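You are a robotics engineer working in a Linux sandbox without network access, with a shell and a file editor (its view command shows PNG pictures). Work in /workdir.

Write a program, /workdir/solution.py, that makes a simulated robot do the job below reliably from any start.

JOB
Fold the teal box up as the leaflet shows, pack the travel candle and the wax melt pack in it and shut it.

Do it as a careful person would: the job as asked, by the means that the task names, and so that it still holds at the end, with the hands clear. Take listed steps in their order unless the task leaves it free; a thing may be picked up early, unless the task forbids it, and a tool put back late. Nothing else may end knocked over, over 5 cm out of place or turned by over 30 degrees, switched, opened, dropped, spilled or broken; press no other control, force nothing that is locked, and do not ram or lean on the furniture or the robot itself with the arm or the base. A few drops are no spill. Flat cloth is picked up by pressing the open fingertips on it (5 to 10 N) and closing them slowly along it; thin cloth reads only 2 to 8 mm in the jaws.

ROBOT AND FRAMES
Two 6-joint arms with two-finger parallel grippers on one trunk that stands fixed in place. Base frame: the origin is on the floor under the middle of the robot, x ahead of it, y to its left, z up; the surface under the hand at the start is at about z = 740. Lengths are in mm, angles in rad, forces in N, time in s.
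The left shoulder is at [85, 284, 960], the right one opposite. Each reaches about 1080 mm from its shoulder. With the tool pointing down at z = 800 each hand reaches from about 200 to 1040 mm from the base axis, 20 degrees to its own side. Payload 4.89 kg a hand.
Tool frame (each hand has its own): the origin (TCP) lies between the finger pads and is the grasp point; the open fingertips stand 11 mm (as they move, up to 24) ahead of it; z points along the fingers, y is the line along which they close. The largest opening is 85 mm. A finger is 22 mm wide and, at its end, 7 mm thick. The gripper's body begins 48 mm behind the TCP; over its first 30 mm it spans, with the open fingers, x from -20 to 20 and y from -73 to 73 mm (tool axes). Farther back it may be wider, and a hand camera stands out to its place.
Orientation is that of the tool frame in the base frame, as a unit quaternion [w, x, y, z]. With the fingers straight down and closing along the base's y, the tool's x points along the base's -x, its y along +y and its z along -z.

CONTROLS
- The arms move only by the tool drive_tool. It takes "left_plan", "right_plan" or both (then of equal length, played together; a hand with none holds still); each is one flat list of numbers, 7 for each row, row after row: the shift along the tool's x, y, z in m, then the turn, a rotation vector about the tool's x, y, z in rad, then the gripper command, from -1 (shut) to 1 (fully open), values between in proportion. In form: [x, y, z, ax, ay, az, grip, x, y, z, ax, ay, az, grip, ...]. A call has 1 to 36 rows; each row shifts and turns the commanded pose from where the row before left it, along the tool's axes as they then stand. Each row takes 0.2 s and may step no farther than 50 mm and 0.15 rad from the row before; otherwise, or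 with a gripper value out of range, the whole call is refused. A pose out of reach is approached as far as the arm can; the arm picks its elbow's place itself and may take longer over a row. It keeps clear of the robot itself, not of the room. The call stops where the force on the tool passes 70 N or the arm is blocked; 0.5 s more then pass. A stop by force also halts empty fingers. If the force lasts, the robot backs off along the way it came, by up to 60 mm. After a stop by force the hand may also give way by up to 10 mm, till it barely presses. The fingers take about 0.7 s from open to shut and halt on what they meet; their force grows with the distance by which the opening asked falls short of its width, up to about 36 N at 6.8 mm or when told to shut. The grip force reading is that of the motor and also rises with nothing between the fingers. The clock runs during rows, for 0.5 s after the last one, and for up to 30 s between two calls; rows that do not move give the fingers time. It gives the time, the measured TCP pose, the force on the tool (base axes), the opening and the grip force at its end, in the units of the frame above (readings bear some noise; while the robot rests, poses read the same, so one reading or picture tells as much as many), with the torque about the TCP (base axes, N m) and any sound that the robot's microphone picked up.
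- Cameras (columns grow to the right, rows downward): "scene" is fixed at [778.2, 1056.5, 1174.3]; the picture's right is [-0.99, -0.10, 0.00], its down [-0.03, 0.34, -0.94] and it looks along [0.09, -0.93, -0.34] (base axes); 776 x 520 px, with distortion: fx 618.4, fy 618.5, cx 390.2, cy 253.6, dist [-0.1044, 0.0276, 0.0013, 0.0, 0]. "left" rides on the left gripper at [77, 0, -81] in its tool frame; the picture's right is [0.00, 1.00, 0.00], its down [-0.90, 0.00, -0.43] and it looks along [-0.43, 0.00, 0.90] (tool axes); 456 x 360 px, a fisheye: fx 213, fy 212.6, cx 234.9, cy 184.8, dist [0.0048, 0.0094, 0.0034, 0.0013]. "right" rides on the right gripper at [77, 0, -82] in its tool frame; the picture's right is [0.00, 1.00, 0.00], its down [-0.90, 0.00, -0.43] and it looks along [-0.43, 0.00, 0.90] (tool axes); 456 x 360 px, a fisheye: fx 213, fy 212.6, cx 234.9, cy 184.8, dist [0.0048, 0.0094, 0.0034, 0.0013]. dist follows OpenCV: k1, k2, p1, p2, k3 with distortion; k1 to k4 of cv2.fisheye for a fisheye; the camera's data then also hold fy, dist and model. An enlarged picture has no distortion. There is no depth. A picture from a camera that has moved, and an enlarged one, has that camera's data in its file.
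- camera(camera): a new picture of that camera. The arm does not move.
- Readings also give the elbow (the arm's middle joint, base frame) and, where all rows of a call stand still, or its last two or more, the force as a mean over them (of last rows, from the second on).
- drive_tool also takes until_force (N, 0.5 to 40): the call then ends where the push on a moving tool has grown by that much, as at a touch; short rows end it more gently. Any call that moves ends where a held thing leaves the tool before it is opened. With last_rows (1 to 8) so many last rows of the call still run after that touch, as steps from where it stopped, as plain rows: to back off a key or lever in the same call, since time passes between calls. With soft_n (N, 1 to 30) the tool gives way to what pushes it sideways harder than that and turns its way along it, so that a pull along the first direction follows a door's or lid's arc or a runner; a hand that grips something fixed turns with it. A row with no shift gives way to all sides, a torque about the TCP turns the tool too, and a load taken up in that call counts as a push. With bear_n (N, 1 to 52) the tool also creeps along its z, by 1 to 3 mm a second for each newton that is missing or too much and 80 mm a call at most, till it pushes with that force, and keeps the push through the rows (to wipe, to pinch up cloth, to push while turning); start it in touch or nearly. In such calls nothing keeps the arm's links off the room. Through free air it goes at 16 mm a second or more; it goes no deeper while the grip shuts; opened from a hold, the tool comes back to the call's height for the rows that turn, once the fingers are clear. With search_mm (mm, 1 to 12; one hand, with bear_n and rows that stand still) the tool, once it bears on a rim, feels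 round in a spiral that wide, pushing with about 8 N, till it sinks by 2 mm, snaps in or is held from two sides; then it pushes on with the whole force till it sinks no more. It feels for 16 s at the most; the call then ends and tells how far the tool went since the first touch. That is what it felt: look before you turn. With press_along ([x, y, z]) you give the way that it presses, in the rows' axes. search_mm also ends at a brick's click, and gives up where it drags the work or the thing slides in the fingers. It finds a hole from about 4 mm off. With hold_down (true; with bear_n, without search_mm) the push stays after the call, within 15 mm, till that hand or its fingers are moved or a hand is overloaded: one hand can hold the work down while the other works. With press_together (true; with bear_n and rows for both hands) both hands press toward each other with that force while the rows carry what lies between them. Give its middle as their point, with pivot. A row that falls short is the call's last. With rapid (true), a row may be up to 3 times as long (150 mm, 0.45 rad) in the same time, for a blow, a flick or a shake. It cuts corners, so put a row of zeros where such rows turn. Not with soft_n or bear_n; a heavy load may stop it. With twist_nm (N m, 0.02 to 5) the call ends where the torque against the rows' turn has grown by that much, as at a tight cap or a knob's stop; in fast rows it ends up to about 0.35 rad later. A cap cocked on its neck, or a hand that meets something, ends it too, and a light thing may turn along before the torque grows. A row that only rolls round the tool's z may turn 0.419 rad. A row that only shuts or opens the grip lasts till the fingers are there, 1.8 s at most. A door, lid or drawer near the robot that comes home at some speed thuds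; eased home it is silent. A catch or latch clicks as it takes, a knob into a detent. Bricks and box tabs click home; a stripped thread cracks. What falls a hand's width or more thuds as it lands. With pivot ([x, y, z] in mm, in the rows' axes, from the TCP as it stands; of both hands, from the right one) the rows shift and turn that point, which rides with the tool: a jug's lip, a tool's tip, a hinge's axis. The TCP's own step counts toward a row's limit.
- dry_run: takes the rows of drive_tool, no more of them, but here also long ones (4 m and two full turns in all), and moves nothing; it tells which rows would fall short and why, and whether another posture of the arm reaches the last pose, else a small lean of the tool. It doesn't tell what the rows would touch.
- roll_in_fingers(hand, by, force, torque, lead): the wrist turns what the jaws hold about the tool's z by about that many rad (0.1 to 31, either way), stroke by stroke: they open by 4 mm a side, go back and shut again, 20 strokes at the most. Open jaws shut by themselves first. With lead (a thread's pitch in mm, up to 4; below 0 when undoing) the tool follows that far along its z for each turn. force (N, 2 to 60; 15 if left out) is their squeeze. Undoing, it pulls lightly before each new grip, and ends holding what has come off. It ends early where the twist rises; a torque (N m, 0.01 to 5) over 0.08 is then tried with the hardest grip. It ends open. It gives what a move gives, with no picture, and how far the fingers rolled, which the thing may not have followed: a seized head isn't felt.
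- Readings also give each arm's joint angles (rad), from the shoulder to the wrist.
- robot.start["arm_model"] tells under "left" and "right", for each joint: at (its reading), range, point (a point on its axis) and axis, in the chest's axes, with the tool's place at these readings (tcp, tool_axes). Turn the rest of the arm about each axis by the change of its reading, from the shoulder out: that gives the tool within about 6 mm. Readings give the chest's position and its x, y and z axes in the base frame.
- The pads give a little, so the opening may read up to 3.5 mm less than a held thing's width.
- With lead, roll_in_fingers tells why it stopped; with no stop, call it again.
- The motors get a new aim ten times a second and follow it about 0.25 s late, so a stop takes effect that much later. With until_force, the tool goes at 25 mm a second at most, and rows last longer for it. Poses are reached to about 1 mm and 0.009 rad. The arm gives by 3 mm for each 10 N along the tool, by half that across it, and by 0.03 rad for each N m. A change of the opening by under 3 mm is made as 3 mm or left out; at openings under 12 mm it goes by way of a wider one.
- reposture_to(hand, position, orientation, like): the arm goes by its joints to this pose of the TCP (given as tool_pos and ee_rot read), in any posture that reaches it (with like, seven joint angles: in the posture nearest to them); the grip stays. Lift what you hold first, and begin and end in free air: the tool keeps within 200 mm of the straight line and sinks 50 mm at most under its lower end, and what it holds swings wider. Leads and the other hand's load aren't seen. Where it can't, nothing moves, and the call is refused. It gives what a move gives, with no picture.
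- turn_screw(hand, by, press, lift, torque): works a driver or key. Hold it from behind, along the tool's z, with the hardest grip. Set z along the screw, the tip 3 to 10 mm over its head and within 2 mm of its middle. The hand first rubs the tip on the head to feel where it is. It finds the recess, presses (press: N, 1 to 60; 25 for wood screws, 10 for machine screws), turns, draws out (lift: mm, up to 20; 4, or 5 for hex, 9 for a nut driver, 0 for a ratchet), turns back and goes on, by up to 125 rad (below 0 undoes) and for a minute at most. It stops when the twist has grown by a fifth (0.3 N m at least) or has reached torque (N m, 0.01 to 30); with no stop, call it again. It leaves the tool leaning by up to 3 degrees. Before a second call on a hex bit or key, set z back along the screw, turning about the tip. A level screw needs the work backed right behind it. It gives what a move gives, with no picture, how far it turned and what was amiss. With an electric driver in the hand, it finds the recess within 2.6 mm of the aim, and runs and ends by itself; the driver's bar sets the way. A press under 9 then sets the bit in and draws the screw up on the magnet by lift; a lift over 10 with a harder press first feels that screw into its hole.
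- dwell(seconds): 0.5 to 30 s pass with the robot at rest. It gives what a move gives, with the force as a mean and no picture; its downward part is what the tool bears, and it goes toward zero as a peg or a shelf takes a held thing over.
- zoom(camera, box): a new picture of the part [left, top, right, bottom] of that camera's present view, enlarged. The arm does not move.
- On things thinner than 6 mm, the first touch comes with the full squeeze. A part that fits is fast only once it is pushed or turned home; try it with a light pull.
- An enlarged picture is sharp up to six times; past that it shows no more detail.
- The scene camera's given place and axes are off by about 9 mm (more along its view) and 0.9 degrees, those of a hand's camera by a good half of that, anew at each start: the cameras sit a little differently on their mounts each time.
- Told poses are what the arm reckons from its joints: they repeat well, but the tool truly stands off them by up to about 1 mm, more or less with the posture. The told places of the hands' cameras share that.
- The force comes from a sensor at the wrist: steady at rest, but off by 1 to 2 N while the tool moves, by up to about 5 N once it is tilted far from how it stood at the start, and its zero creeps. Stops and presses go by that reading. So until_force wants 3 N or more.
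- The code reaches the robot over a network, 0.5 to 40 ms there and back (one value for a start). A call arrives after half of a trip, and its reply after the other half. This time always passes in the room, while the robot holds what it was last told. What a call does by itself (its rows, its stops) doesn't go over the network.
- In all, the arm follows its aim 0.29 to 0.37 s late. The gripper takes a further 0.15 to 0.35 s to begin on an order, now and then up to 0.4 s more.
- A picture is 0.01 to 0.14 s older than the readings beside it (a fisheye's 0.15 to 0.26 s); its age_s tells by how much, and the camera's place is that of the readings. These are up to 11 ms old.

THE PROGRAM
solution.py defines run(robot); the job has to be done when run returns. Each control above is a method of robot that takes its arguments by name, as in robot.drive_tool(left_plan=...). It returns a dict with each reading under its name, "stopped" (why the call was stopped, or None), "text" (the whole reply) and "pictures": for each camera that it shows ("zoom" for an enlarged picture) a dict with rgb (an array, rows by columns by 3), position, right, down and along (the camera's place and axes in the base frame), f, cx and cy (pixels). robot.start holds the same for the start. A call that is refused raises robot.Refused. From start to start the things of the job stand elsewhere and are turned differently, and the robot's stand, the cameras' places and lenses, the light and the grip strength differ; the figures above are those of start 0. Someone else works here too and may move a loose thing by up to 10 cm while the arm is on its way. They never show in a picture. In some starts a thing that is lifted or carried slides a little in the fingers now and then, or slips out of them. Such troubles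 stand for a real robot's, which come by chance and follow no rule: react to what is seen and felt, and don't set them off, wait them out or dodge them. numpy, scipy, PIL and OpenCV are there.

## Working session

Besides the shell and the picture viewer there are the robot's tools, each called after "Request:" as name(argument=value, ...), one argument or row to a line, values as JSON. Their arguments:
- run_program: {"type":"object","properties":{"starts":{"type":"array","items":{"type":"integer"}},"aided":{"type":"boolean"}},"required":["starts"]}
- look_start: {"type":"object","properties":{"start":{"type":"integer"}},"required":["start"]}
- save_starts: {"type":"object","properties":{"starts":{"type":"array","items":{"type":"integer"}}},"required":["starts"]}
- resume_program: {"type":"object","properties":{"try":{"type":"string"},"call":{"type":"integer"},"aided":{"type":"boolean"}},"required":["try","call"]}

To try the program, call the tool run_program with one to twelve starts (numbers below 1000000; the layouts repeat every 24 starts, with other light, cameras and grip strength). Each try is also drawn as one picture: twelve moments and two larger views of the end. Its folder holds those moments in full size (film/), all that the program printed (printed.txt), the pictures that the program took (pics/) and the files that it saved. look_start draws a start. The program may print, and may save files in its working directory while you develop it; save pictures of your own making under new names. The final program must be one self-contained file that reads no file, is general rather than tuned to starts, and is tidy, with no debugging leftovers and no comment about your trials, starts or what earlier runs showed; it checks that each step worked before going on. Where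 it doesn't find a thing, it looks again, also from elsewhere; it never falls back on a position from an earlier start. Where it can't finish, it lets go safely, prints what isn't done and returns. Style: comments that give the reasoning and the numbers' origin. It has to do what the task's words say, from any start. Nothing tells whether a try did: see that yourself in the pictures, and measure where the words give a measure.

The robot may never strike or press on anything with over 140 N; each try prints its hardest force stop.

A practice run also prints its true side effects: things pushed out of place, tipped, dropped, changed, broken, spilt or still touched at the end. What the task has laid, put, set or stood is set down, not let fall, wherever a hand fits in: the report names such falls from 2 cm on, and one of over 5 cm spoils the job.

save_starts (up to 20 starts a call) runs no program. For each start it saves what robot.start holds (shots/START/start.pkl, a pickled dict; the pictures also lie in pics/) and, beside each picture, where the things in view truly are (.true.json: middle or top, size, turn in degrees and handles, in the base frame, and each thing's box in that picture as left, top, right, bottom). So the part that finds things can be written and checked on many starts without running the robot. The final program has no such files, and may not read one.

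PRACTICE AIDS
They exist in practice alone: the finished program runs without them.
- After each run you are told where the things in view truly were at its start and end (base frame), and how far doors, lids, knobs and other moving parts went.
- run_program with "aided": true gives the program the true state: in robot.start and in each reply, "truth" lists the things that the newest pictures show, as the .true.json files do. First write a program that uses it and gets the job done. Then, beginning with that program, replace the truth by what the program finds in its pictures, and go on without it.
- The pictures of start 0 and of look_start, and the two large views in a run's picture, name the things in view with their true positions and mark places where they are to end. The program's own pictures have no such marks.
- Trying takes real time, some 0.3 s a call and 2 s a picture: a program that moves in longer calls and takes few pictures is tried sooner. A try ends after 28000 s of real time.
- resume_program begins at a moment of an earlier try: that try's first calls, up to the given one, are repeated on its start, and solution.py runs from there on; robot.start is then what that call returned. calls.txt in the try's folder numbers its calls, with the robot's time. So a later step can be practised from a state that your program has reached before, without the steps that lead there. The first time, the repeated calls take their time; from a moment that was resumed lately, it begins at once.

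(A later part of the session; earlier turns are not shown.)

Request:
run_program(
  starts=[123,124,125,126,127,128,129,130,131,132,134,157],
)

```text
start 123: the program ran to its end; ended at 740 s after 382 calls; force stops 0; side effects: none; picture: runs/060_start123/film.png
truly, at the start (base frame, mm): teal box middle [671.0, -78.0, 741.0], turned -24.0 degrees; travel candle middle [882.0, -6.0, 754.0], turned -152.0 degrees; teal box inside top [672.0, -77.0, 743.0], turned -24.0 degrees; wax melt pack middle [886.0, -116.0, 751.0], turned 71.0 degrees; teal box left lid wing middle [655.0, 111.0, 741.0], turned to 0.0 degrees (shut 90.0, open 0.0); teal box lid flap middle [768.0, 140.0, 741.0], turned to 0.0 degrees (shut 90.0, open 0.0); teal box lid middle [738.0, 72.0, 741.0], turned to -0.0 degrees (shut 90.0, open 0.0); teal box inner wall middle [618.0, -199.0, 741.0], turned to 0.0 degrees (shut 90.0, open 0.0); teal box left back ear middle [612.0, 40.0, 741.0], turned to 0.0 degrees (shut 90.0, open 0.0); teal box wall top middle [627.0, -178.0, 741.0], turned to -0.0 degrees (shut 90.0, open 0.0); teal box front wall middle [637.0, -156.0, 741.0], turned to -0.0 degrees (shut 90.0, open 0.0); teal box right front ear middle [729.0, -199.0, 741.0], turned to -0.0 degrees (shut 90.0, open 0.0); teal box back wall middle [706.0, -1.0, 741.0], turned to -0.0 degrees (shut 90.0, open 0.0); teal box left front ear middle [543.0, -116.0, 741.0], turned to -0.0 degrees (shut 90.0, open 0.0); teal box right lid wing middle [823.0, 37.0, 741.0], turned to 0.0 degrees (shut 90.0, open 0.0); teal box right side middle [765.0, -120.0, 741.0], turned to 0.0 degrees (shut 90.0, open 0.0)
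truly, at the end (base frame, mm): teal box middle [650.0, -30.0, 741.0], turned 0.0 degrees; teal box inside top [650.0, -29.0, 743.0], turned 0.0 degrees; teal box wall top middle [650.0, -91.0, 782.0], turned to 91.7 degrees (shut 90.0, open 0.0); teal box front wall middle [650.0, -95.0, 762.0], turned to 89.3 degrees (shut 90.0, open 0.0); teal box inner wall middle [650.0, -88.0, 762.0], turned to 87.3 degrees (shut 90.0, open 0.0); teal box lid flap middle [650.0, -83.0, 767.0], turned to 86.4 degrees (shut 90.0, open 0.0); teal box left back ear middle [592.0, 31.0, 762.0], turned to 89.3 degrees (shut 90.0, open 0.0); teal box lid middle [650.0, -23.0, 783.0], turned to 92.8 degrees (shut 90.0, open 0.0); teal box left side middle [568.0, -30.0, 762.0], turned to 89.5 degrees (shut 90.0, open 0.0); teal box back wall middle [650.0, 35.0, 762.0], turned to 86.8 degrees (shut 90.0, open 0.0); teal box left lid wing middle [573.0, -25.0, 768.0], turned to 90.9 degrees (shut 90.0, open 0.0); teal box right side middle [731.0, -31.0, 762.0], turned to 89.5 degrees (shut 90.0, open 0.0)
truly, parts that move: teal box left lid wing turns from 90 (shut) to 0 (open) degrees: 0 at the start, 0 to 157.3 on the way, 90.9 at the end; teal box lid flap turns from 90 (shut) to 0 (open) degrees: 0 at the start, 0 to 101 on the way, 86.4 at the end; teal box lid turns from 90 (shut) to 0 (open) degrees: -0 at the start, -1.9 to 92.8 on the way, 92.8 at the end; teal box inner wall turns from 90 (shut) to 0 (open) degrees: 0 at the start, 0 to 108.9 on the way, 87.3 at the end; teal box left back ear turns from 90 (shut) to 0 (open) degrees: 0 at the start, -55.8 to 153.3 on the way, 89.3 at the end; teal box wall top turns from 90 (shut) to 0 (open) degrees: -0 at the start,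 -0 to 97.4 on the way, 91.7 at the end; teal box front wall turns from 90 (shut) to 0 (open) degrees: -0 at the start, -0.1 to 90.5 on the way, 89.3 at the end; teal box right front ear turns from 90 (shut) to 0 (open) degrees: -0 at the start, -46.9 to 154.1 on the way, 89.5 at the end
The box is folded, packed and shut.

start 124: the program ran to its end; ended at 491 s after 280 calls; force stops 0; side effects: none; picture: runs/060_start124/film.png
truly, at the start (base frame, mm): teal box middle [694.0, 57.0, 741.0], turned -86.0 degrees; travel candle middle [719.0, 297.0, 754.0], turned 152.0 degrees; teal box inside top [695.0, 57.0, 743.0], turned -86.0 degrees; wax melt pack middle [886.0, -186.0, 751.0], turned -28.0 degrees; teal box left front ear middle [600.0, 153.0, 741.0], turned to -0.0 degrees (shut 90.0, open 0.0); teal box left side middle [687.0, 159.0, 741.0], turned to 0.0 degrees (shut 90.0, open 0.0); teal box inner wall middle [562.0, 48.0, 741.0], turned to 0.0 degrees (shut 90.0, open 0.0); teal box wall top middle [585.0, 50.0, 741.0], turned to -0.0 degrees (shut 90.0, open 0.0); teal box front wall middle [609.0, 51.0, 741.0], turned to -0.0 degrees (shut 90.0, open 0.0); teal box right front ear middle [614.0, -50.0, 741.0], turned to -0.0 degrees (shut 90.0, open 0.0); teal box left back ear middle [770.0, 165.0, 741.0], turned to 0.0 degrees (shut 90.0, open 0.0); teal box right side middle [701.0, -45.0, 741.0], turned to 0.0 degrees (shut 90.0, open 0.0); teal box back wall middle [778.0, 63.0, 741.0], turned to -0.0 degrees (shut 90.0, open 0.0); teal box left lid wing middle [854.0, 161.0, 741.0], turned to 0.0 degrees (shut 90.0, open 0.0)
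truly, at the end (base frame, mm): teal box middle [633.0, 4.0, 742.0], turned 90.0 degrees; travel candle middle [588.0, 341.0, 754.0], turned 152.0 degrees; teal box inside top [631.0, 4.0, 743.0], turned 90.0 degrees; wax melt pack middle [590.0, -342.0, 751.0], turned -28.0 degrees; teal box right back ear middle [550.0, 93.0, 762.0], turned to -18.6 degrees (shut 90.0, open 0.0); teal box left back ear middle [551.0, -86.0, 762.0], turned to -18.4 degrees (shut 90.0, open 0.0); teal box right side middle [632.0, 86.0, 762.0], turned to 87.3 degrees (shut 90.0, open 0.0); teal box right lid wing middle [466.0, 95.0, 742.0], turned to 0.1 degrees (shut 90.0, open 0.0); teal box left side middle [633.0, -79.0, 762.0], turned to 87.3 degrees (shut 90.0, open 0.0); teal box left lid wing middle [467.0, -89.0, 742.0], turned to 0.1 degrees (shut 90.0, open 0.0); teal box right front ear middle [695.0, 61.0, 763.0], turned to 86.9 degrees (shut 90.0, open 0.0); teal box left front ear middle [695.0, -53.0, 763.0], turned to 87.0 degrees (shut 90.0, open 0.0); teal box back wall middle [548.0, 3.0, 742.0], turned to -0.0 degrees (shut 90.0, open 0.0); teal box lid middle [469.0, 3.0, 741.0], turned to 0.0 degrees (shut 90.0, open 0.0); teal box inner wall middle [707.0, 4.0, 783.0], turned to 64.0 degrees (shut 90.0, open 0.0); teal box wall top middle [726.0, 4.0, 773.0], turned to 52.4 degrees (shut 90.0, open 0.0)
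truly, parts that move: teal box left front ear turns from 90 (shut) to 0 (open) degrees: -0 at the start, -41.3 to 154.8 on the way, 87 at the end; teal box left side turns from 90 (shut) to 0 (open) degrees: 0 at the start, 0 to 149.8 on the way, 87.3 at the end; teal box inner wall turns from 90 (shut) to 0 (open) degrees: 0 at the start, 0 to 109.6 on the way, 64 at the end; teal box wall top turns from 90 (shut) to 0 (open) degrees: -0 at the start, -0 to 93.8 on the way, 52.4 at the end; teal box front wall turns from 90 (shut) to 0 (open) degrees: -0 at the start, -0.1 to 90 on the way, 43.6 at the end; teal box right front ear turns from 90 (shut) to 0 (open) degrees: -0 at the start, -41.7 to 154.4 on the way, 86.9 at the end; teal box left back ear turns from 90 (shut) to 0 (open) degrees: 0 at the start, -41.2 to 0 on the way, -18.4 at the end; teal box right side turns from 90 (shut) to 0 (open) degrees: 0 at the start, 0 to 149.9 on the way, 87.3 at the end
Could not press its tabs home: the tabs did not click into their slots
Could not press its tabs home: the tabs did not click into their slots
Could not press its tabs home: the box could not be moved into place
Not done: press its tabs home; turn in the back ears; raise the back wall; fold the lid's wings and flap; pack the candle and the wax melts; shut the lid

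start 125: the program ran to its end; ended at 741 s after 395 calls; force stops 0; side effects: none; picture: runs/060_start125/film.png
truly, at the start (base frame, mm): teal box middle [770.0, -168.0, 741.0], turned -126.0 degrees; travel candle middle [630.0, 52.0, 754.0], turned -8.0 degrees; teal box inside top [771.0, -169.0, 743.0], turned -126.0 degrees; wax melt pack middle [755.0, -412.0, 751.0], turned -127.0 degrees; teal box right back ear middle [779.0, -300.0, 741.0], turned to 0.0 degrees (shut 90.0, open 0.0); teal box right side middle [710.0, -251.0, 741.0], turned to 0.0 degrees (shut 90.0, open 0.0); teal box left front ear middle [759.0, -35.0, 741.0], turned to -0.0 degrees (shut 90.0, open 0.0); teal box inner wall middle [662.0, -91.0, 741.0], turned to 0.0 degrees (shut 90.0, open 0.0); teal box right lid wing middle [852.0, -340.0, 741.0], turned to 0.0 degrees (shut 90.0, open 0.0); teal box right front ear middle [640.0, -201.0, 741.0], turned to -0.0 degrees (shut 90.0, open 0.0); teal box wall top middle [682.0, -105.0, 741.0], turned to -0.0 degrees (shut 90.0, open 0.0); teal box front wall middle [701.0, -119.0, 741.0], turned to -0.0 degrees (shut 90.0, open 0.0); teal box back wall middle [839.0, -218.0, 741.0], turned to -0.0 degrees (shut 90.0, open 0.0); teal box left side middle [829.0, -85.0, 741.0], turned to 0.0 degrees (shut 90.0, open 0.0); teal box lid middle [903.0, -264.0, 741.0], turned to -0.0 degrees (shut 90.0, open 0.0); teal box lid flap middle [964.0, -308.0, 741.0], turned to 0.0 degrees (shut 90.0, open 0.0)
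truly, at the end (base frame, mm): teal box inside top [653.0, -29.0, 743.0], turned 1.0 degrees; teal box wall top middle [654.0, -92.0, 783.0], turned to 87.2 degrees (shut 90.0, open 0.0); teal box front wall middle [654.0, -95.0, 762.0], turned to 89.2 degrees (shut 90.0, open 0.0); teal box lid flap middle [654.0, -84.0, 769.0], turned to 87.0 degrees (shut 90.0, open 0.0); teal box inner wall middle [654.0, -88.0, 763.0], turned to 91.8 degrees (shut 90.0, open 0.0); teal box left lid wing middle [577.0, -27.0, 769.0], turned to 93.1 degrees (shut 90.0, open 0.0); teal box left side middle [571.0, -32.0, 762.0], turned to 88.9 degrees (shut 90.0, open 0.0); teal box lid middle [653.0, -24.0, 784.0], turned to 92.1 degrees (shut 90.0, open 0.0); teal box back wall middle [653.0, 34.0, 762.0], turned to 86.8 degrees (shut 90.0, open 0.0); teal box right side middle [735.0, -30.0, 762.0], turned to 89.0 degrees (shut 90.0, open 0.0)
truly, parts that move: teal box right back ear turns from 90 (shut) to 0 (open) degrees: 0 at the start, -58.1 to 153.1 on the way, 89.2 at the end; teal box right side turns from 90 (shut) to 0 (open) degrees: 0 at the start, 0 to 154.5 on the way, 89 at the end; teal box left front ear turns from 90 (shut) to 0 (open) degrees: -0 at the start, -51 to 155 on the way, 89.5 at the end; teal box inner wall turns from 90 (shut) to 0 (open) degrees: 0 at the start, 0 to 109.1 on the way, 91.8 at the end; teal box right lid wing turns from 90 (shut) to 0 (open) degrees: 0 at the start, 0 to 160.6 on the way, 93 at the end; teal box right front ear turns from 90 (shut) to 0 (open) degrees: -0 at the start, -58.2 to 154.5 on the way, 89.5 at the end; teal box wall top turns from 90 (shut) to 0 (open) degrees: -0 at the start, -0 to 89.1 on the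 way, 87.2 at the end; teal box front wall turns from 90 (shut) to 0 (open) degrees: -0 at the start, -0.1 to 90.1 on the way, 89.2 at the end
The box is folded, packed and shut.

start 126: the program ran to its end; ended at 544 s after 311 calls; force stops 0; side effects: none; picture: runs/060_start126/film.png
truly, at the start (base frame, mm): teal box middle [726.0, -68.0, 741.0], turned 153.0 degrees; travel candle middle [995.0, -157.0, 754.0], turned -23.0 degrees; teal box inside top [725.0, -69.0, 743.0], turned 153.0 degrees; wax melt pack middle [963.0, -33.0, 751.0], turned -175.0 degrees; teal box lid flap middle [618.0, -282.0, 741.0], turned to 0.0 degrees (shut 90.0, open 0.0); teal box right lid wing middle [569.0, -176.0, 741.0], turned to 0.0 degrees (shut 90.0, open 0.0); teal box lid middle [652.0, -215.0, 741.0], turned to -0.0 degrees (shut 90.0, open 0.0); teal box left lid wing middle [733.0, -258.0, 741.0], turned to 0.0 degrees (shut 90.0, open 0.0); teal box right back ear middle [597.0, -97.0, 741.0], turned to 0.0 degrees (shut 90.0, open 0.0); teal box back wall middle [688.0, -143.0, 741.0], turned to -0.0 degrees (shut 90.0, open 0.0); teal box right front ear middle [673.0, 55.0, 741.0], turned to -0.0 degrees (shut 90.0, open 0.0); teal box right side middle [634.0, -22.0, 741.0], turned to 0.0 degrees (shut 90.0, open 0.0); teal box left back ear middle [779.0, -188.0, 741.0], turned to 0.0 degrees (shut 90.0, open 0.0); teal box wall top middle [774.0, 30.0, 741.0], turned to -0.0 degrees (shut 90.0, open 0.0); teal box front wall middle [763.0, 8.0, 741.0], turned to -0.0 degrees (shut 90.0, open 0.0); teal box inner wall middle [785.0, 51.0, 741.0], turned to 0.0 degrees (shut 90.0, open 0.0)
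truly, at the end (base frame, mm): teal box middle [740.0, 3.0, 742.0], turned 90.0 degrees; travel candle middle [767.0, -381.0, 754.0], turned -22.0 degrees; teal box inside top [738.0, 3.0, 743.0], turned 90.0 degrees; wax melt pack middle [689.0, 341.0, 751.0], turned -159.0 degrees; teal box right back ear middle [657.0, 94.0, 762.0], turned to -22.0 degrees (shut 90.0, open 0.0); teal box left back ear middle [657.0, -86.0, 761.0], turned to -16.3 degrees (shut 90.0, open 0.0); teal box right lid wing middle [572.0, 94.0, 741.0], turned to 0.0 degrees (shut 90.0, open 0.0); teal box right side middle [739.0, 86.0, 762.0], turned to 88.2 degrees (shut 90.0, open 0.0); teal box left lid wing middle [573.0, -90.0, 742.0], turned to 0.0 degrees (shut 90.0, open 0.0); teal box left side middle [740.0, -79.0, 762.0], turned to 86.8 degrees (shut 90.0, open 0.0); teal box right front ear middle [801.0, 60.0, 763.0], turned to 87.1 degrees (shut 90.0, open 0.0); teal box left front ear middle [802.0, -53.0, 763.0], turned to 87.1 degrees (shut 90.0, open 0.0); teal box back wall middle [655.0, 3.0, 742.0], turned to 0.0 degrees (shut 90.0, open 0.0); teal box lid middle [575.0, 2.0, 741.0], turned to -0.0 degrees (shut 90.0, open 0.0); teal box inner wall middle [816.0, 4.0, 783.0], turned to 63.9 degrees (shut 90.0, open 0.0); leaflet middle [1038.0, 300.0, 873.0], turned -79.0 degrees
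truly, parts that move: teal box lid flap turns from 90 (shut) to 0 (open) degrees: 0 at the start, 0 to 0 on the way, 0 at the end; teal box right lid wing turns from 90 (shut) to 0 (open) degrees: 0 at the start, 0 to 0 on the way, 0 at the end; teal box lid turns from 90 (shut) to 0 (open) degrees: -0 at the start, -0 to -0 on the way, -0 at the end; teal box left lid wing turns from 90 (shut) to 0 (open) degrees: 0 at the start, 0 to 0 on the way, 0 at the end; teal box right back ear turns from 90 (shut) to 0 (open) degrees: 0 at the start, -48.9 to 0 on the way, -22 at the end; teal box back wall turns from 90 (shut) to 0 (open) degrees: -0 at the start, -0.2 to 0.1 on the way, 0 at the end; teal box right front ear turns from 90 (shut) to 0 (open) degrees: -0 at the start, -49 to 155.6 on the way, 87.1 at the end; teal box right side turns from 90 (shut) to 0 (open) degrees: 0 at the start, 0 to 151.9 on the way, 88.2 at the end
Could not press its tabs home: the tabs did not click into their slots
Could not press its tabs home: the tabs did not click into their slots
Could not press its tabs home: the tabs did not click into their slots
Not done: press its tabs home; turn in the back ears; raise the back wall; fold the lid's wings and flap; pack the candle and the wax melts; shut the lid

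start 127: the program ran to its end; ended at 801 s after 418 calls; force stops 0; side effects: none; picture: runs/060_start127/film.png
truly, at the start (base frame, mm): teal box middle [726.0, -53.0, 741.0], turned 32.0 degrees; travel candle middle [911.0, 210.0, 754.0], turned -132.0 degrees; teal box inside top [725.0, -52.0, 743.0], turned 32.0 degrees; wax melt pack middle [1033.0, -80.0, 751.0], turned 89.0 degrees; teal box left front ear middle [686.0, -181.0, 741.0], turned to -0.0 degrees (shut 90.0, open 0.0); teal box lid flap middle [598.0, 149.0, 741.0], turned to 0.0 degrees (shut 90.0, open 0.0); teal box left side middle [640.0, -108.0, 741.0], turned to 0.0 degrees (shut 90.0, open 0.0); teal box inner wall middle [797.0, -165.0, 741.0], turned to 0.0 degrees (shut 90.0, open 0.0); teal box wall top middle [784.0, -145.0, 741.0], turned to -0.0 degrees (shut 90.0, open 0.0); teal box front wall middle [771.0, -125.0, 741.0], turned to -0.0 degrees (shut 90.0, open 0.0); teal box lid middle [638.0, 86.0, 741.0], turned to -0.0 degrees (shut 90.0, open 0.0); teal box right lid wing middle [714.0, 137.0, 741.0], turned to 0.0 degrees (shut 90.0, open 0.0); teal box left lid wing middle [559.0, 39.0, 741.0], turned to 0.0 degrees (shut 90.0, open 0.0); teal box left back ear middle [595.0, -37.0, 741.0], turned to 0.0 degrees (shut 90.0, open 0.0); teal box back wall middle [681.0, 19.0, 741.0], turned to -0.0 degrees (shut 90.0, open 0.0); teal box right back ear middle [767.0, 73.0, 741.0], turned to 0.0 degrees (shut 90.0, open 0.0)
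truly, at the end (base frame, mm): teal box middle [698.0, -29.0, 741.0], turned 0.0 degrees; teal box inside top [698.0, -27.0, 743.0], turned 0.0 degrees; wax melt pack middle [664.0, -26.0, 754.0], turned 0.0 degrees; teal box wall top middle [698.0, -90.0, 783.0], turned to 89.8 degrees (shut 90.0, open 0.0); teal box front wall middle [698.0, -93.0, 762.0], turned to 89.2 degrees (shut 90.0, open 0.0); teal box lid flap middle [698.0, -81.0, 770.0], turned to 87.6 degrees (shut 90.0, open 0.0); teal box back wall middle [698.0, 37.0, 762.0], turned to 86.7 degrees (shut 90.0, open 0.0); teal box lid middle [698.0, -21.0, 784.0], turned to 91.4 degrees (shut 90.0, open 0.0); teal box left lid wing middle [622.0, -24.0, 769.0], turned to 93.0 degrees (shut 90.0, open 0.0); teal box left side middle [617.0, -28.0, 762.0], turned to 89.2 degrees (shut 90.0, open 0.0); teal box right side middle [780.0, -29.0, 762.0], turned to 89.2 degrees (shut 90.0, open 0.0)
truly, parts that move: teal box left front ear turns from 90 (shut) to 0 (open) degrees: -0 at the start, -36.8 to 154 on the way, 89.5 at the end; teal box lid flap turns from 90 (shut) to 0 (open) degrees: 0 at the start, 0 to 100.4 on the way, 87.6 at the end; teal box left side turns from 90 (shut) to 0 (open) degrees: 0 at the start, 0 to 148.7 on the way, 89.2 at the end; teal box inner wall turns from 90 (shut) to 0 (open) degrees: 0 at the start, 0 to 108.6 on the way, 89.2 at the end; teal box wall top turns from 90 (shut) to 0 (open) degrees: -0 at the start, -0 to 98.8 on the way, 89.8 at the end; teal box front wall turns from 90 (shut) to 0 (open) degrees: -0 at the start, -0.1 to 90.7 on the way, 89.2 at the end; teal box lid turns from 90 (shut) to 0 (open) degrees: -0 at the start, -2 to 91.4 on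 the way, 91.4 at the end; teal box right lid wing turns from 90 (shut) to 0 (open) degrees: 0 at the start, -0.1 to 160.6 on the way, 93 at the end
The box is folded, packed and shut.

start 128: the program ran to its end; ended at 72 s after 92 calls; force stops 0; side effects: none; picture: runs/060_start128/film.png
truly, at the start (base frame, mm): teal box middle [676.0, 20.0, 741.0], turned -153.0 degrees; travel candle middle [1004.0, 14.0, 754.0], turned 24.0 degrees; teal box inside top [677.0, 18.0, 743.0], turned -153.0 degrees; wax melt pack middle [667.0, -294.0, 751.0], turned 96.0 degrees; teal box inner wall middle [617.0, 138.0, 741.0], turned to 0.0 degrees (shut 90.0, open 0.0); teal box wall top middle [627.0, 117.0, 741.0], turned to -0.0 degrees (shut 90.0, open 0.0); teal box front wall middle [638.0, 95.0, 741.0], turned to -0.0 degrees (shut 90.0, open 0.0); teal box left front ear middle [728.0, 143.0, 741.0], turned to -0.0 degrees (shut 90.0, open 0.0); teal box right front ear middle [546.0, 51.0, 741.0], turned to -0.0 degrees (shut 90.0, open 0.0); teal box left side middle [768.0, 66.0, 741.0], turned to 0.0 degrees (shut 90.0, open 0.0); teal box right side middle [585.0, -26.0, 741.0], turned to 0.0 degrees (shut 90.0, open 0.0); teal box right lid wing middle [670.0, -171.0, 741.0], turned to 0.0 degrees (shut 90.0, open 0.0); teal box lid flap middle [785.0, -193.0, 741.0], turned to 0.0 degrees (shut 90.0, open 0.0); teal box back wall middle [715.0, -56.0, 741.0], turned to -0.0 degrees (shut 90.0, open 0.0); teal box left back ear middle [805.0, -9.0, 741.0], turned to 0.0 degrees (shut 90.0, open 0.0); teal box right back ear middle [624.0, -101.0, 741.0], turned to 0.0 degrees (shut 90.0, open 0.0)
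truly, at the end (base frame, mm): teal box middle [676.0, 20.0, 741.0], turned -153.0 degrees; travel candle middle [1066.0, 12.0, 754.0], turned 22.0 degrees; teal box inside top [677.0, 18.0, 743.0], turned -153.0 degrees; wax melt pack middle [640.0, -341.0, 751.0], turned 96.0 degrees; teal box right lid wing middle [670.0, -171.0, 741.0], turned to 0.0 degrees (shut 90.0, open 0.0); teal box inner wall middle [617.0, 138.0, 741.0], turned to 0.0 degrees (shut 90.0, open 0.0); teal box wall top middle [627.0, 117.0, 741.0], turned to -0.0 degrees (shut 90.0, open 0.0); teal box left front ear middle [728.0, 143.0, 741.0], turned to -0.0 degrees (shut 90.0, open 0.0); teal box right back ear middle [624.0, -101.0, 741.0], turned to 0.0 degrees (shut 90.0, open 0.0); teal box lid flap middle [785.0, -193.0, 741.0], turned to 0.0 degrees (shut 90.0, open 0.0); teal box front wall middle [638.0, 95.0, 741.0], turned to -0.0 degrees (shut 90.0, open 0.0); teal box lid middle [751.0, -127.0, 741.0], turned to -0.0 degrees (shut 90.0, open 0.0); teal box right front ear middle [546.0, 51.0, 741.0], turned to -0.0 degrees (shut 90.0, open 0.0); teal box back wall middle [715.0, -56.0, 741.0], turned to -0.0 degrees (shut 90.0, open 0.0); teal box right side middle [585.0, -26.0, 741.0], turned to 0.0 degrees (shut 90.0, open 0.0); teal box left side middle [768.0, 66.0, 741.0], turned to 0.0 degrees (shut 90.0, open 0.0)
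truly, parts that move: teal box inner wall turns from 90 (shut) to 0 (open) degrees: 0 at the start, 0 to 0 on the way, 0 at the end; teal box wall top turns from 90 (shut) to 0 (open) degrees: -0 at the start, -0 to -0 on the way, -0 at the end; teal box front wall turns from 90 (shut) to 0 (open) degrees: -0 at the start, -0 to -0 on the way, -0 at the end; teal box left front ear turns from 90 (shut) to 0 (open) degrees: -0 at the start, -0 to -0 on the way, -0 at the end; teal box right front ear turns from 90 (shut) to 0 (open) degrees: -0 at the start, -0 to -0 on the way, -0 at the end; teal box left side turns from 90 (shut) to 0 (open) degrees: 0 at the start, 0 to 0 on the way, 0 at the end; teal box right side turns from 90 (shut) to 0 (open) degrees: 0 at the start, 0 to 0 on the way, 0 at the end; teal box right lid wing turns from 90 (shut) to 0 (open) degrees: 0 at the start, 0 to 0 on the way, 0 at the end
Could not put the goods aside: the travel candle is out of reach
Could not put the goods aside: the travel candle is out of reach
Could not put the goods aside: the travel candle is out of reach
Not done: put the goods aside; lay the blank over the table's edge; raise the sides; turn in the front ears; roll the front wall over; press its tabs home; turn in the back ears; raise the back wall; fold the lid's wings and flap; pack the candle and the wax melts; shut the lid

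start 129: the program ran to its end; ended at 826 s after 426 calls; force stops 0; side effects: none; picture: runs/060_start129/film.png
truly, at the start (base frame, mm): teal box middle [666.0, -178.0, 741.0], turned 139.0 degrees; travel candle middle [949.0, -58.0, 754.0], turned 122.0 degrees; teal box inside top [665.0, -180.0, 743.0], turned 139.0 degrees; wax melt pack middle [957.0, -256.0, 751.0], turned -150.0 degrees; teal box right front ear middle [645.0, -46.0, 741.0], turned to -0.0 degrees (shut 90.0, open 0.0); teal box right side middle [589.0, -112.0, 741.0], turned to 0.0 degrees (shut 90.0, open 0.0); teal box left lid wing middle [627.0, -365.0, 741.0], turned to 0.0 degrees (shut 90.0, open 0.0); teal box inner wall middle [752.0, -78.0, 741.0], turned to -0.0 degrees (shut 90.0, open 0.0); teal box wall top middle [737.0, -96.0, 741.0], turned to -0.0 degrees (shut 90.0, open 0.0); teal box front wall middle [721.0, -114.0, 741.0], turned to -0.0 degrees (shut 90.0, open 0.0); teal box right back ear middle [534.0, -175.0, 741.0], turned to 0.0 degrees (shut 90.0, open 0.0); teal box lid flap middle [510.0, -360.0, 741.0], turned to 0.0 degrees (shut 90.0, open 0.0); teal box left back ear middle [688.0, -308.0, 741.0], turned to 0.0 degrees (shut 90.0, open 0.0); teal box lid middle [559.0, -303.0, 741.0], turned to -0.0 degrees (shut 90.0, open 0.0); teal box back wall middle [611.0, -243.0, 741.0], turned to -0.0 degrees (shut 90.0, open 0.0); teal box right lid wing middle [487.0, -245.0, 741.0], turned to 0.0 degrees (shut 90.0, open 0.0)
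truly, at the end (base frame, mm): teal box inside top [650.0, -29.0, 743.0], turned 0.0 degrees; teal box wall top middle [650.0, -92.0, 782.0], turned to 92.8 degrees (shut 90.0, open 0.0); teal box front wall middle [650.0, -95.0, 762.0], turned to 89.3 degrees (shut 90.0, open 0.0); teal box lid flap middle [650.0, -84.0, 769.0], turned to 87.1 degrees (shut 90.0, open 0.0); teal box inner wall middle [650.0, -88.0, 762.0], turned to 86.2 degrees (shut 90.0, open 0.0); teal box lid middle [650.0, -24.0, 784.0], turned to 92.0 degrees (shut 90.0, open 0.0); teal box left lid wing middle [574.0, -27.0, 769.0], turned to 93.6 degrees (shut 90.0, open 0.0); teal box left side middle [569.0, -31.0, 762.0], turned to 90.5 degrees (shut 90.0, open 0.0); teal box back wall middle [650.0, 34.0, 762.0], turned to 86.8 degrees (shut 90.0, open 0.0); leaflet middle [932.0, 427.0, 873.0], turned -91.0 degrees; teal box right side middle [731.0, -31.0, 762.0], turned to 90.5 degrees (shut 90.0, open 0.0)
truly, parts that move: teal box right front ear turns from 90 (shut) to 0 (open) degrees: -0 at the start, -59.4 to 154.3 on the way, 89.5 at the end; teal box right side turns from 90 (shut) to 0 (open) degrees: 0 at the start, 0 to 154.8 on the way, 90.5 at the end; teal box left lid wing turns from 90 (shut) to 0 (open) degrees: 0 at the start, 0 to 161.3 on the way, 93.6 at the end; teal box inner wall turns from 90 (shut) to 0 (open) degrees: -0 at the start, -0 to 108.6 on the way, 86.2 at the end; teal box wall top turns from 90 (shut) to 0 (open) degrees: -0 at the start, -0 to 98.6 on the way, 92.8 at the end; teal box front wall turns from 90 (shut) to 0 (open) degrees: -0 at the start, -0.1 to 90.8 on the way, 89.3 at the end; teal box right back ear turns from 90 (shut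) to 0 (open) degrees: 0 at the start, -59.4 to 154.5 on the way, 89.3 at the end; teal box lid flap turns from 90 (shut) to 0 (open) degrees: 0 at the start, 0 to 98.8 on the way, 87.1 at the end
The box is folded, packed and shut.

start 130: the program ran to its end; ended at 766 s after 385 calls; force stops 0; side effects: none; picture: runs/060_start130/film.png
truly, at the start (base frame, mm): teal box middle [768.0, 116.0, 741.0], turned 144.0 degrees; travel candle middle [713.0, 342.0, 754.0], turned -48.0 degrees; teal box inside top [767.0, 115.0, 743.0], turned 144.0 degrees; wax melt pack middle [955.0, 26.0, 751.0], turned -57.0 degrees; teal box lid flap middle [627.0, -77.0, 741.0], turned to 0.0 degrees (shut 90.0, open 0.0); teal box lid middle [672.0, -16.0, 741.0], turned to -0.0 degrees (shut 90.0, open 0.0); teal box right lid wing middle [596.0, 36.0, 741.0], turned to 0.0 degrees (shut 90.0, open 0.0); teal box left lid wing middle [745.0, -73.0, 741.0], turned to 0.0 degrees (shut 90.0, open 0.0); teal box back wall middle [718.0, 48.0, 741.0], turned to -0.0 degrees (shut 90.0, open 0.0); teal box right back ear middle [636.0, 108.0, 741.0], turned to 0.0 degrees (shut 90.0, open 0.0); teal box left back ear middle [801.0, -11.0, 741.0], turned to 0.0 degrees (shut 90.0, open 0.0); teal box right front ear middle [736.0, 246.0, 741.0], turned to -0.0 degrees (shut 90.0, open 0.0); teal box right side middle [685.0, 176.0, 741.0], turned to 0.0 degrees (shut 90.0, open 0.0); teal box left side middle [851.0, 56.0, 741.0], turned to 0.0 degrees (shut 90.0, open 0.0); teal box front wall middle [818.0, 185.0, 741.0], turned to -0.0 degrees (shut 90.0, open 0.0); teal box wall top middle [832.0, 204.0, 741.0], turned to -0.0 degrees (shut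 90.0, open 0.0)
truly, at the end (base frame, mm): teal box middle [650.0, -31.0, 741.0], turned 1.0 degrees; teal box inside top [650.0, -29.0, 743.0], turned 1.0 degrees; teal box wall top middle [651.0, -92.0, 783.0], turned to 89.1 degrees (shut 90.0, open 0.0); teal box front wall middle [651.0, -95.0, 762.0], turned to 89.2 degrees (shut 90.0, open 0.0); teal box lid flap middle [651.0, -83.0, 772.0], turned to 88.0 degrees (shut 90.0, open 0.0); teal box left lid wing middle [574.0, -27.0, 770.0], turned to 92.1 degrees (shut 90.0, open 0.0); teal box lid middle [650.0, -23.0, 785.0], turned to 90.7 degrees (shut 90.0, open 0.0); teal box left side middle [568.0, -32.0, 762.0], turned to 89.1 degrees (shut 90.0, open 0.0); teal box back wall middle [649.0, 35.0, 762.0], turned to 86.7 degrees (shut 90.0, open 0.0); teal box right side middle [732.0, -29.0, 762.0], turned to 89.1 degrees (shut 90.0, open 0.0)
truly, parts that move: teal box lid flap turns from 90 (shut) to 0 (open) degrees: 0 at the start, 0 to 100 on the way, 88 at the end; teal box lid turns from 90 (shut) to 0 (open) degrees: -0 at the start, -2 to 90.7 on the way, 90.7 at the end; teal box right lid wing turns from 90 (shut) to 0 (open) degrees: 0 at the start, 0 to 156.4 on the way, 90.7 at the end; teal box left lid wing turns from 90 (shut) to 0 (open) degrees: 0 at the start, 0 to 159.5 on the way, 92.1 at the end; teal box back wall turns from 90 (shut) to 0 (open) degrees: -0 at the start, -0.2 to 90.6 on the way, 86.7 at the end; teal box right back ear turns from 90 (shut) to 0 (open) degrees: 0 at the start, -38.4 to 155.3 on the way, 89.2 at the end; teal box left back ear turns from 90 (shut) to 0 (open) degrees: 0 at the start, -33.5 to 154.9 on the way, 89.2 at the end; teal box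 right front ear turns from 90 (shut) to 0 (open) degrees: -0 at the start, -38.5 to 154.8 on the way, 89.5 at the end
The box is folded, packed and shut.

start 131: the program ran to its end; ended at 748 s after 380 calls; force stops 0; side effects: none; picture: runs/060_start131/film.png
truly, at the start (base frame, mm): teal box middle [792.0, -145.0, 741.0], turned -81.0 degrees; travel candle middle [691.0, 135.0, 754.0], turned 86.0 degrees; teal box inside top [794.0, -145.0, 743.0], turned -81.0 degrees; wax melt pack middle [919.0, -314.0, 751.0], turned 99.0 degrees; teal box left front ear middle [691.0, -57.0, 741.0], turned to -0.0 degrees (shut 90.0, open 0.0); teal box right front ear middle [722.0, -259.0, 741.0], turned to -0.0 degrees (shut 90.0, open 0.0); teal box left side middle [776.0, -44.0, 741.0], turned to 0.0 degrees (shut 90.0, open 0.0); teal box inner wall middle [661.0, -165.0, 741.0], turned to 0.0 degrees (shut 90.0, open 0.0); teal box wall top middle [685.0, -161.0, 741.0], turned to -0.0 degrees (shut 90.0, open 0.0); teal box front wall middle [708.0, -158.0, 741.0], turned to -0.0 degrees (shut 90.0, open 0.0); teal box right side middle [808.0, -246.0, 741.0], turned to 0.0 degrees (shut 90.0, open 0.0); teal box left back ear middle [860.0, -31.0, 741.0], turned to 0.0 degrees (shut 90.0, open 0.0)
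truly, at the end (base frame, mm): teal box middle [651.0, -30.0, 741.0], turned 0.0 degrees; teal box inside top [651.0, -28.0, 743.0], turned 0.0 degrees; wax melt pack middle [618.0, -27.0, 754.0], turned 0.0 degrees; teal box wall top middle [652.0, -91.0, 782.0], turned to 92.7 degrees (shut 90.0, open 0.0); teal box front wall middle [652.0, -94.0, 762.0], turned to 89.3 degrees (shut 90.0, open 0.0); teal box lid flap middle [652.0, -83.0, 769.0], turned to 87.1 degrees (shut 90.0, open 0.0); teal box inner wall middle [652.0, -87.0, 762.0], turned to 86.3 degrees (shut 90.0, open 0.0); teal box lid middle [651.0, -23.0, 784.0], turned to 91.9 degrees (shut 90.0, open 0.0); teal box left lid wing middle [574.0, -26.0, 769.0], turned to 89.9 degrees (shut 90.0, open 0.0); teal box left side middle [570.0, -30.0, 762.0], turned to 89.7 degrees (shut 90.0, open 0.0); teal box back wall middle [651.0, 35.0, 762.0], turned to 86.8 degrees (shut 90.0, open 0.0); teal box right side middle [733.0, -30.0, 762.0], turned to 90.4 degrees (shut 90.0, open 0.0); leaflet middle [991.0, 284.0, 873.0], turned -86.0 degrees
truly, parts that move: teal box left front ear turns from 90 (shut) to 0 (open) degrees: -0 at the start, -52 to 153.7 on the way, 89.5 at the end; teal box right front ear turns from 90 (shut) to 0 (open) degrees: -0 at the start, -58.5 to 155.2 on the way, 89.5 at the end; teal box left side turns from 90 (shut) to 0 (open) degrees: 0 at the start, 0 to 152.7 on the way, 89.7 at the end; teal box inner wall turns from 90 (shut) to 0 (open) degrees: 0 at the start, 0 to 108.9 on the way, 86.3 at the end; teal box wall top turns from 90 (shut) to 0 (open) degrees: -0 at the start, -0 to 98.5 on the way, 92.7 at the end; teal box front wall turns from 90 (shut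) to 0 (open) degrees: -0 at the start, -0.1 to 90.8 on the way, 89.3 at the end; teal box right side turns from 90 (shut) to 0 (open) degrees: 0 at the start, 0 to 154.5 on the way, 90.4 at the end; teal box left back ear turns from 90 (shut) to 0 (open) degrees: 0 at the start, -52 to 156 on the way, 89.3 at the end
The box is folded, packed and shut.

start 132: the program ran to its end; ended at 775 s after 391 calls; force stops 0; side effects: none; picture: runs/060_start132/film.png
truly, at the start (base frame, mm): teal box middle [734.0, -19.0, 741.0], turned -18.0 degrees; travel candle middle [760.0, 417.0, 754.0], turned 16.0 degrees; teal box inside top [735.0, -17.0, 743.0], turned -18.0 degrees; wax melt pack middle [990.0, -10.0, 751.0], turned 146.0 degrees; teal box left front ear middle [611.0, -70.0, 741.0], turned to -0.0 degrees (shut 90.0, open 0.0); teal box inner wall middle [694.0, -145.0, 741.0], turned to 0.0 degrees (shut 90.0, open 0.0); teal box wall top middle [701.0, -122.0, 741.0], turned to -0.0 degrees (shut 90.0, open 0.0); teal box front wall middle [709.0, -99.0, 741.0], turned to -0.0 degrees (shut 90.0, open 0.0); teal box left side middle [637.0, 12.0, 741.0], turned to 0.0 degrees (shut 90.0, open 0.0); teal box left lid wing middle [697.0, 168.0, 741.0], turned to 0.0 degrees (shut 90.0, open 0.0); teal box lid flap middle [807.0, 209.0, 741.0], turned to 0.0 degrees (shut 90.0, open 0.0); teal box left back ear middle [663.0, 92.0, 741.0], turned to 0.0 degrees (shut 90.0, open 0.0); teal box right front ear middle [805.0, -132.0, 741.0], turned to -0.0 degrees (shut 90.0, open 0.0); teal box lid middle [784.0, 138.0, 741.0], turned to -0.0 degrees (shut 90.0, open 0.0); teal box back wall middle [760.0, 62.0, 741.0],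 turned to -0.0 degrees (shut 90.0, open 0.0); teal box right side middle [832.0, -50.0, 741.0], turned to 0.0 degrees (shut 90.0, open 0.0)
truly, at the end (base frame, mm): teal box inside top [699.0, -27.0, 743.0], turned 0.0 degrees; teal box wall top middle [699.0, -90.0, 782.0], turned to 93.1 degrees (shut 90.0, open 0.0); teal box front wall middle [699.0, -93.0, 762.0], turned to 89.3 degrees (shut 90.0, open 0.0); teal box lid flap middle [699.0, -81.0, 772.0], turned to 88.2 degrees (shut 90.0, open 0.0); teal box back wall middle [699.0, 37.0, 762.0], turned to 86.7 degrees (shut 90.0, open 0.0); teal box lid middle [699.0, -21.0, 785.0], turned to 90.5 degrees (shut 90.0, open 0.0); teal box left lid wing middle [623.0, -25.0, 771.0], turned to 95.3 degrees (shut 90.0, open 0.0); teal box left side middle [617.0, -29.0, 762.0], turned to 90.0 degrees (shut 90.0, open 0.0); teal box right side middle [780.0, -29.0, 762.0], turned to 89.9 degrees (shut 90.0, open 0.0)
truly, parts that move: teal box left front ear turns from 90 (shut) to 0 (open) degrees: -0 at the start, -59.2 to 154 on the way, 89.5 at the end; teal box inner wall turns from 90 (shut) to 0 (open) degrees: 0 at the start, 0 to 108.8 on the way, 86 at the end; teal box wall top turns from 90 (shut) to 0 (open) degrees: -0 at the start, -0 to 97.2 on the way, 93.1 at the end; teal box front wall turns from 90 (shut) to 0 (open) degrees: -0 at the start, -0.1 to 90.6 on the way, 89.3 at the end; teal box left side turns from 90 (shut) to 0 (open) degrees: 0 at the start, 0 to 154.8 on the way, 90 at the end; teal box left lid wing turns from 90 (shut) to 0 (open) degrees: 0 at the start, 0 to 164.2 on the way, 95.3 at the end; teal box lid flap turns from 90 (shut) to 0 (open) degrees: 0 at the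 start, 0 to 101.1 on the way, 88.2 at the end; teal box left back ear turns from 90 (shut) to 0 (open) degrees: 0 at the start, -59.1 to 154.4 on the way, 89.3 at the end
The box is folded, packed and shut.

start 134: the program ran to its end; ended at 807 s after 423 calls; force stops 0; side effects: none; picture: runs/060_start134/film.png
truly, at the start (base frame, mm): teal box middle [817.0, 90.0, 741.0], turned 131.0 degrees; travel candle middle [933.0, 242.0, 754.0], turned 18.0 degrees; teal box inside top [816.0, 88.0, 743.0], turned 131.0 degrees; wax melt pack middle [829.0, -325.0, 751.0], turned 88.0 degrees; teal box right front ear middle [816.0, 223.0, 741.0], turned to -0.0 degrees (shut 90.0, open 0.0); teal box right side middle [750.0, 167.0, 741.0], turned to 0.0 degrees (shut 90.0, open 0.0); teal box right back ear middle [687.0, 112.0, 741.0], turned to 0.0 degrees (shut 90.0, open 0.0); teal box front wall middle [881.0, 145.0, 741.0], turned to -0.0 degrees (shut 90.0, open 0.0); teal box wall top middle [899.0, 160.0, 741.0], turned to -0.0 degrees (shut 90.0, open 0.0); teal box inner wall middle [917.0, 176.0, 741.0], turned to 0.0 degrees (shut 90.0, open 0.0); teal box lid flap middle [635.0, -66.0, 741.0], turned to 0.0 degrees (shut 90.0, open 0.0); teal box right lid wing middle [630.0, 51.0, 741.0], turned to 0.0 degrees (shut 90.0, open 0.0); teal box back wall middle [752.0, 34.0, 741.0], turned to -0.0 degrees (shut 90.0, open 0.0); teal box lid middle [692.0, -17.0, 741.0], turned to -0.0 degrees (shut 90.0, open 0.0); teal box left lid wing middle [750.0, -89.0, 741.0], turned to 0.0 degrees (shut 90.0, open 0.0); teal box left front ear middle [949.0, 68.0, 741.0], turned to -0.0 degrees (shut 90.0, open 0.0)
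truly, at the end (base frame, mm): teal box middle [700.0, -30.0, 741.0], turned 0.0 degrees; teal box inside top [700.0, -28.0, 743.0], turned 0.0 degrees; teal box wall top middle [700.0, -91.0, 783.0], turned to 89.7 degrees (shut 90.0, open 0.0); teal box front wall middle [700.0, -95.0, 762.0], turned to 89.2 degrees (shut 90.0, open 0.0); teal box lid flap middle [700.0, -83.0, 770.0], turned to 87.4 degrees (shut 90.0, open 0.0); teal box inner wall middle [700.0, -87.0, 762.0], turned to 89.3 degrees (shut 90.0, open 0.0); teal box lid middle [700.0, -23.0, 784.0], turned to 91.6 degrees (shut 90.0, open 0.0); teal box left lid wing middle [624.0, -26.0, 769.0], turned to 92.5 degrees (shut 90.0, open 0.0); teal box back wall middle [700.0, 35.0, 762.0], turned to 86.8 degrees (shut 90.0, open 0.0); teal box left side middle [618.0, -30.0, 762.0], turned to 89.2 degrees (shut 90.0, open 0.0); teal box right side middle [782.0, -30.0, 762.0], turned to 89.2 degrees (shut 90.0, open 0.0)
truly, parts that move: teal box right front ear turns from 90 (shut) to 0 (open) degrees: -0 at the start, -44.8 to 153.8 on the way, 89.5 at the end; teal box right side turns from 90 (shut) to 0 (open) degrees: 0 at the start, 0 to 150.7 on the way, 89.2 at the end; teal box right back ear turns from 90 (shut) to 0 (open) degrees: 0 at the start, -44.7 to 155 on the way, 89.2 at the end; teal box front wall turns from 90 (shut) to 0 (open) degrees: -0 at the start, -0.1 to 90.6 on the way, 89.2 at the end; teal box wall top turns from 90 (shut) to 0 (open) degrees: -0 at the start, -0 to 98.6 on the way, 89.7 at the end; teal box inner wall turns from 90 (shut) to 0 (open) degrees: 0 at the start, 0 to 107.8 on the way, 89.3 at the end; teal box lid flap turns from 90 (shut) to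 0 (open) degrees: 0 at the start, 0 to 103.2 on the way, 87.4 at the end; teal box right lid wing turns from 90 (shut) to 0 (open) degrees: 0 at the start, 0 to 162 on the way, 93.9 at the end
The box is folded, packed and shut.

start 157: the program ran to its end; ended at 823 s after 444 calls; force stops 0; side effects: none; picture: runs/060_start157/film.png
truly, at the start (base frame, mm): teal box middle [777.0, 95.0, 741.0], turned 22.0 degrees; travel candle middle [1005.0, 93.0, 754.0], turned 119.0 degrees; teal box inside top [776.0, 96.0, 743.0], turned 22.0 degrees; wax melt pack middle [1002.0, -79.0, 751.0], turned 88.0 degrees; teal box left lid wing middle [628.0, 215.0, 741.0], turned to 0.0 degrees (shut 90.0, open 0.0); teal box lid flap middle [686.0, 316.0, 741.0], turned to 0.0 degrees (shut 90.0, open 0.0); teal box lid middle [714.0, 247.0, 741.0], turned to -0.0 degrees (shut 90.0, open 0.0); teal box left back ear middle [650.0, 134.0, 741.0], turned to 0.0 degrees (shut 90.0, open 0.0); teal box back wall middle [744.0, 173.0, 741.0], turned to -0.0 degrees (shut 90.0, open 0.0); teal box right lid wing middle [799.0, 284.0, 741.0], turned to 0.0 degrees (shut 90.0, open 0.0); teal box left side middle [682.0, 56.0, 741.0], turned to 0.0 degrees (shut 90.0, open 0.0); teal box right back ear middle [839.0, 211.0, 741.0], turned to 0.0 degrees (shut 90.0, open 0.0); teal box left front ear middle [715.0, -24.0, 741.0], turned to -0.0 degrees (shut 90.0, open 0.0); teal box right side middle [871.0, 133.0, 741.0], turned to 0.0 degrees (shut 90.0, open 0.0); teal box front wall middle [809.0, 16.0, 741.0], turned to -0.0 degrees (shut 90.0, open 0.0); teal box inner wall middle [826.0, -27.0, 741.0], turned to 0.0 degrees (shut 90.0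, open 0.0)
truly, at the end (base frame, mm): teal box middle [747.0, -31.0, 741.0], turned 0.0 degrees; teal box inside top [747.0, -29.0, 743.0], turned 0.0 degrees; teal box wall top middle [747.0, -92.0, 783.0], turned to 89.5 degrees (shut 90.0, open 0.0); teal box front wall middle [747.0, -95.0, 762.0], turned to 89.2 degrees (shut 90.0, open 0.0); teal box lid flap middle [747.0, -83.0, 771.0], turned to 87.9 degrees (shut 90.0, open 0.0); teal box lid middle [747.0, -23.0, 785.0], turned to 90.9 degrees (shut 90.0, open 0.0); teal box left lid wing middle [670.0, -27.0, 770.0], turned to 90.7 degrees (shut 90.0, open 0.0); teal box left side middle [665.0, -31.0, 762.0], turned to 89.1 degrees (shut 90.0, open 0.0); teal box back wall middle [747.0, 35.0, 762.0], turned to 86.7 degrees (shut 90.0, open 0.0); teal box right side middle [829.0, -30.0, 762.0], turned to 89.1 degrees (shut 90.0, open 0.0)
truly, parts that move: teal box left lid wing turns from 90 (shut) to 0 (open) degrees: 0 at the start, 0 to 157.4 on the way, 90.7 at the end; teal box lid flap turns from 90 (shut) to 0 (open) degrees: 0 at the start, 0 to 101.3 on the way, 87.9 at the end; teal box lid turns from 90 (shut) to 0 (open) degrees: -0 at the start, -2 to 90.9 on the way, 90.9 at the end; teal box left back ear turns from 90 (shut) to 0 (open) degrees: 0 at the start, -27.9 to 155 on the way, 89.2 at the end; teal box back wall turns from 90 (shut) to 0 (open) degrees: -0 at the start, -0.2 to 90.6 on the way, 86.7 at the end; teal box right lid wing turns from 90 (shut) to 0 (open) degrees: 0 at the start, 0 to 157 on the way, 90.7 at the end; teal box left side turns from 90 (shut) to 0 (open) degrees: 0 at the start, 0 to 146.5 on the way, 89.1 at the end; teal box right back ear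 turns from 90 (shut) to 0 (open) degrees: 0 at the start, -37.6 to 155 on the way, 89.2 at the end
The box is folded, packed and shut.
```

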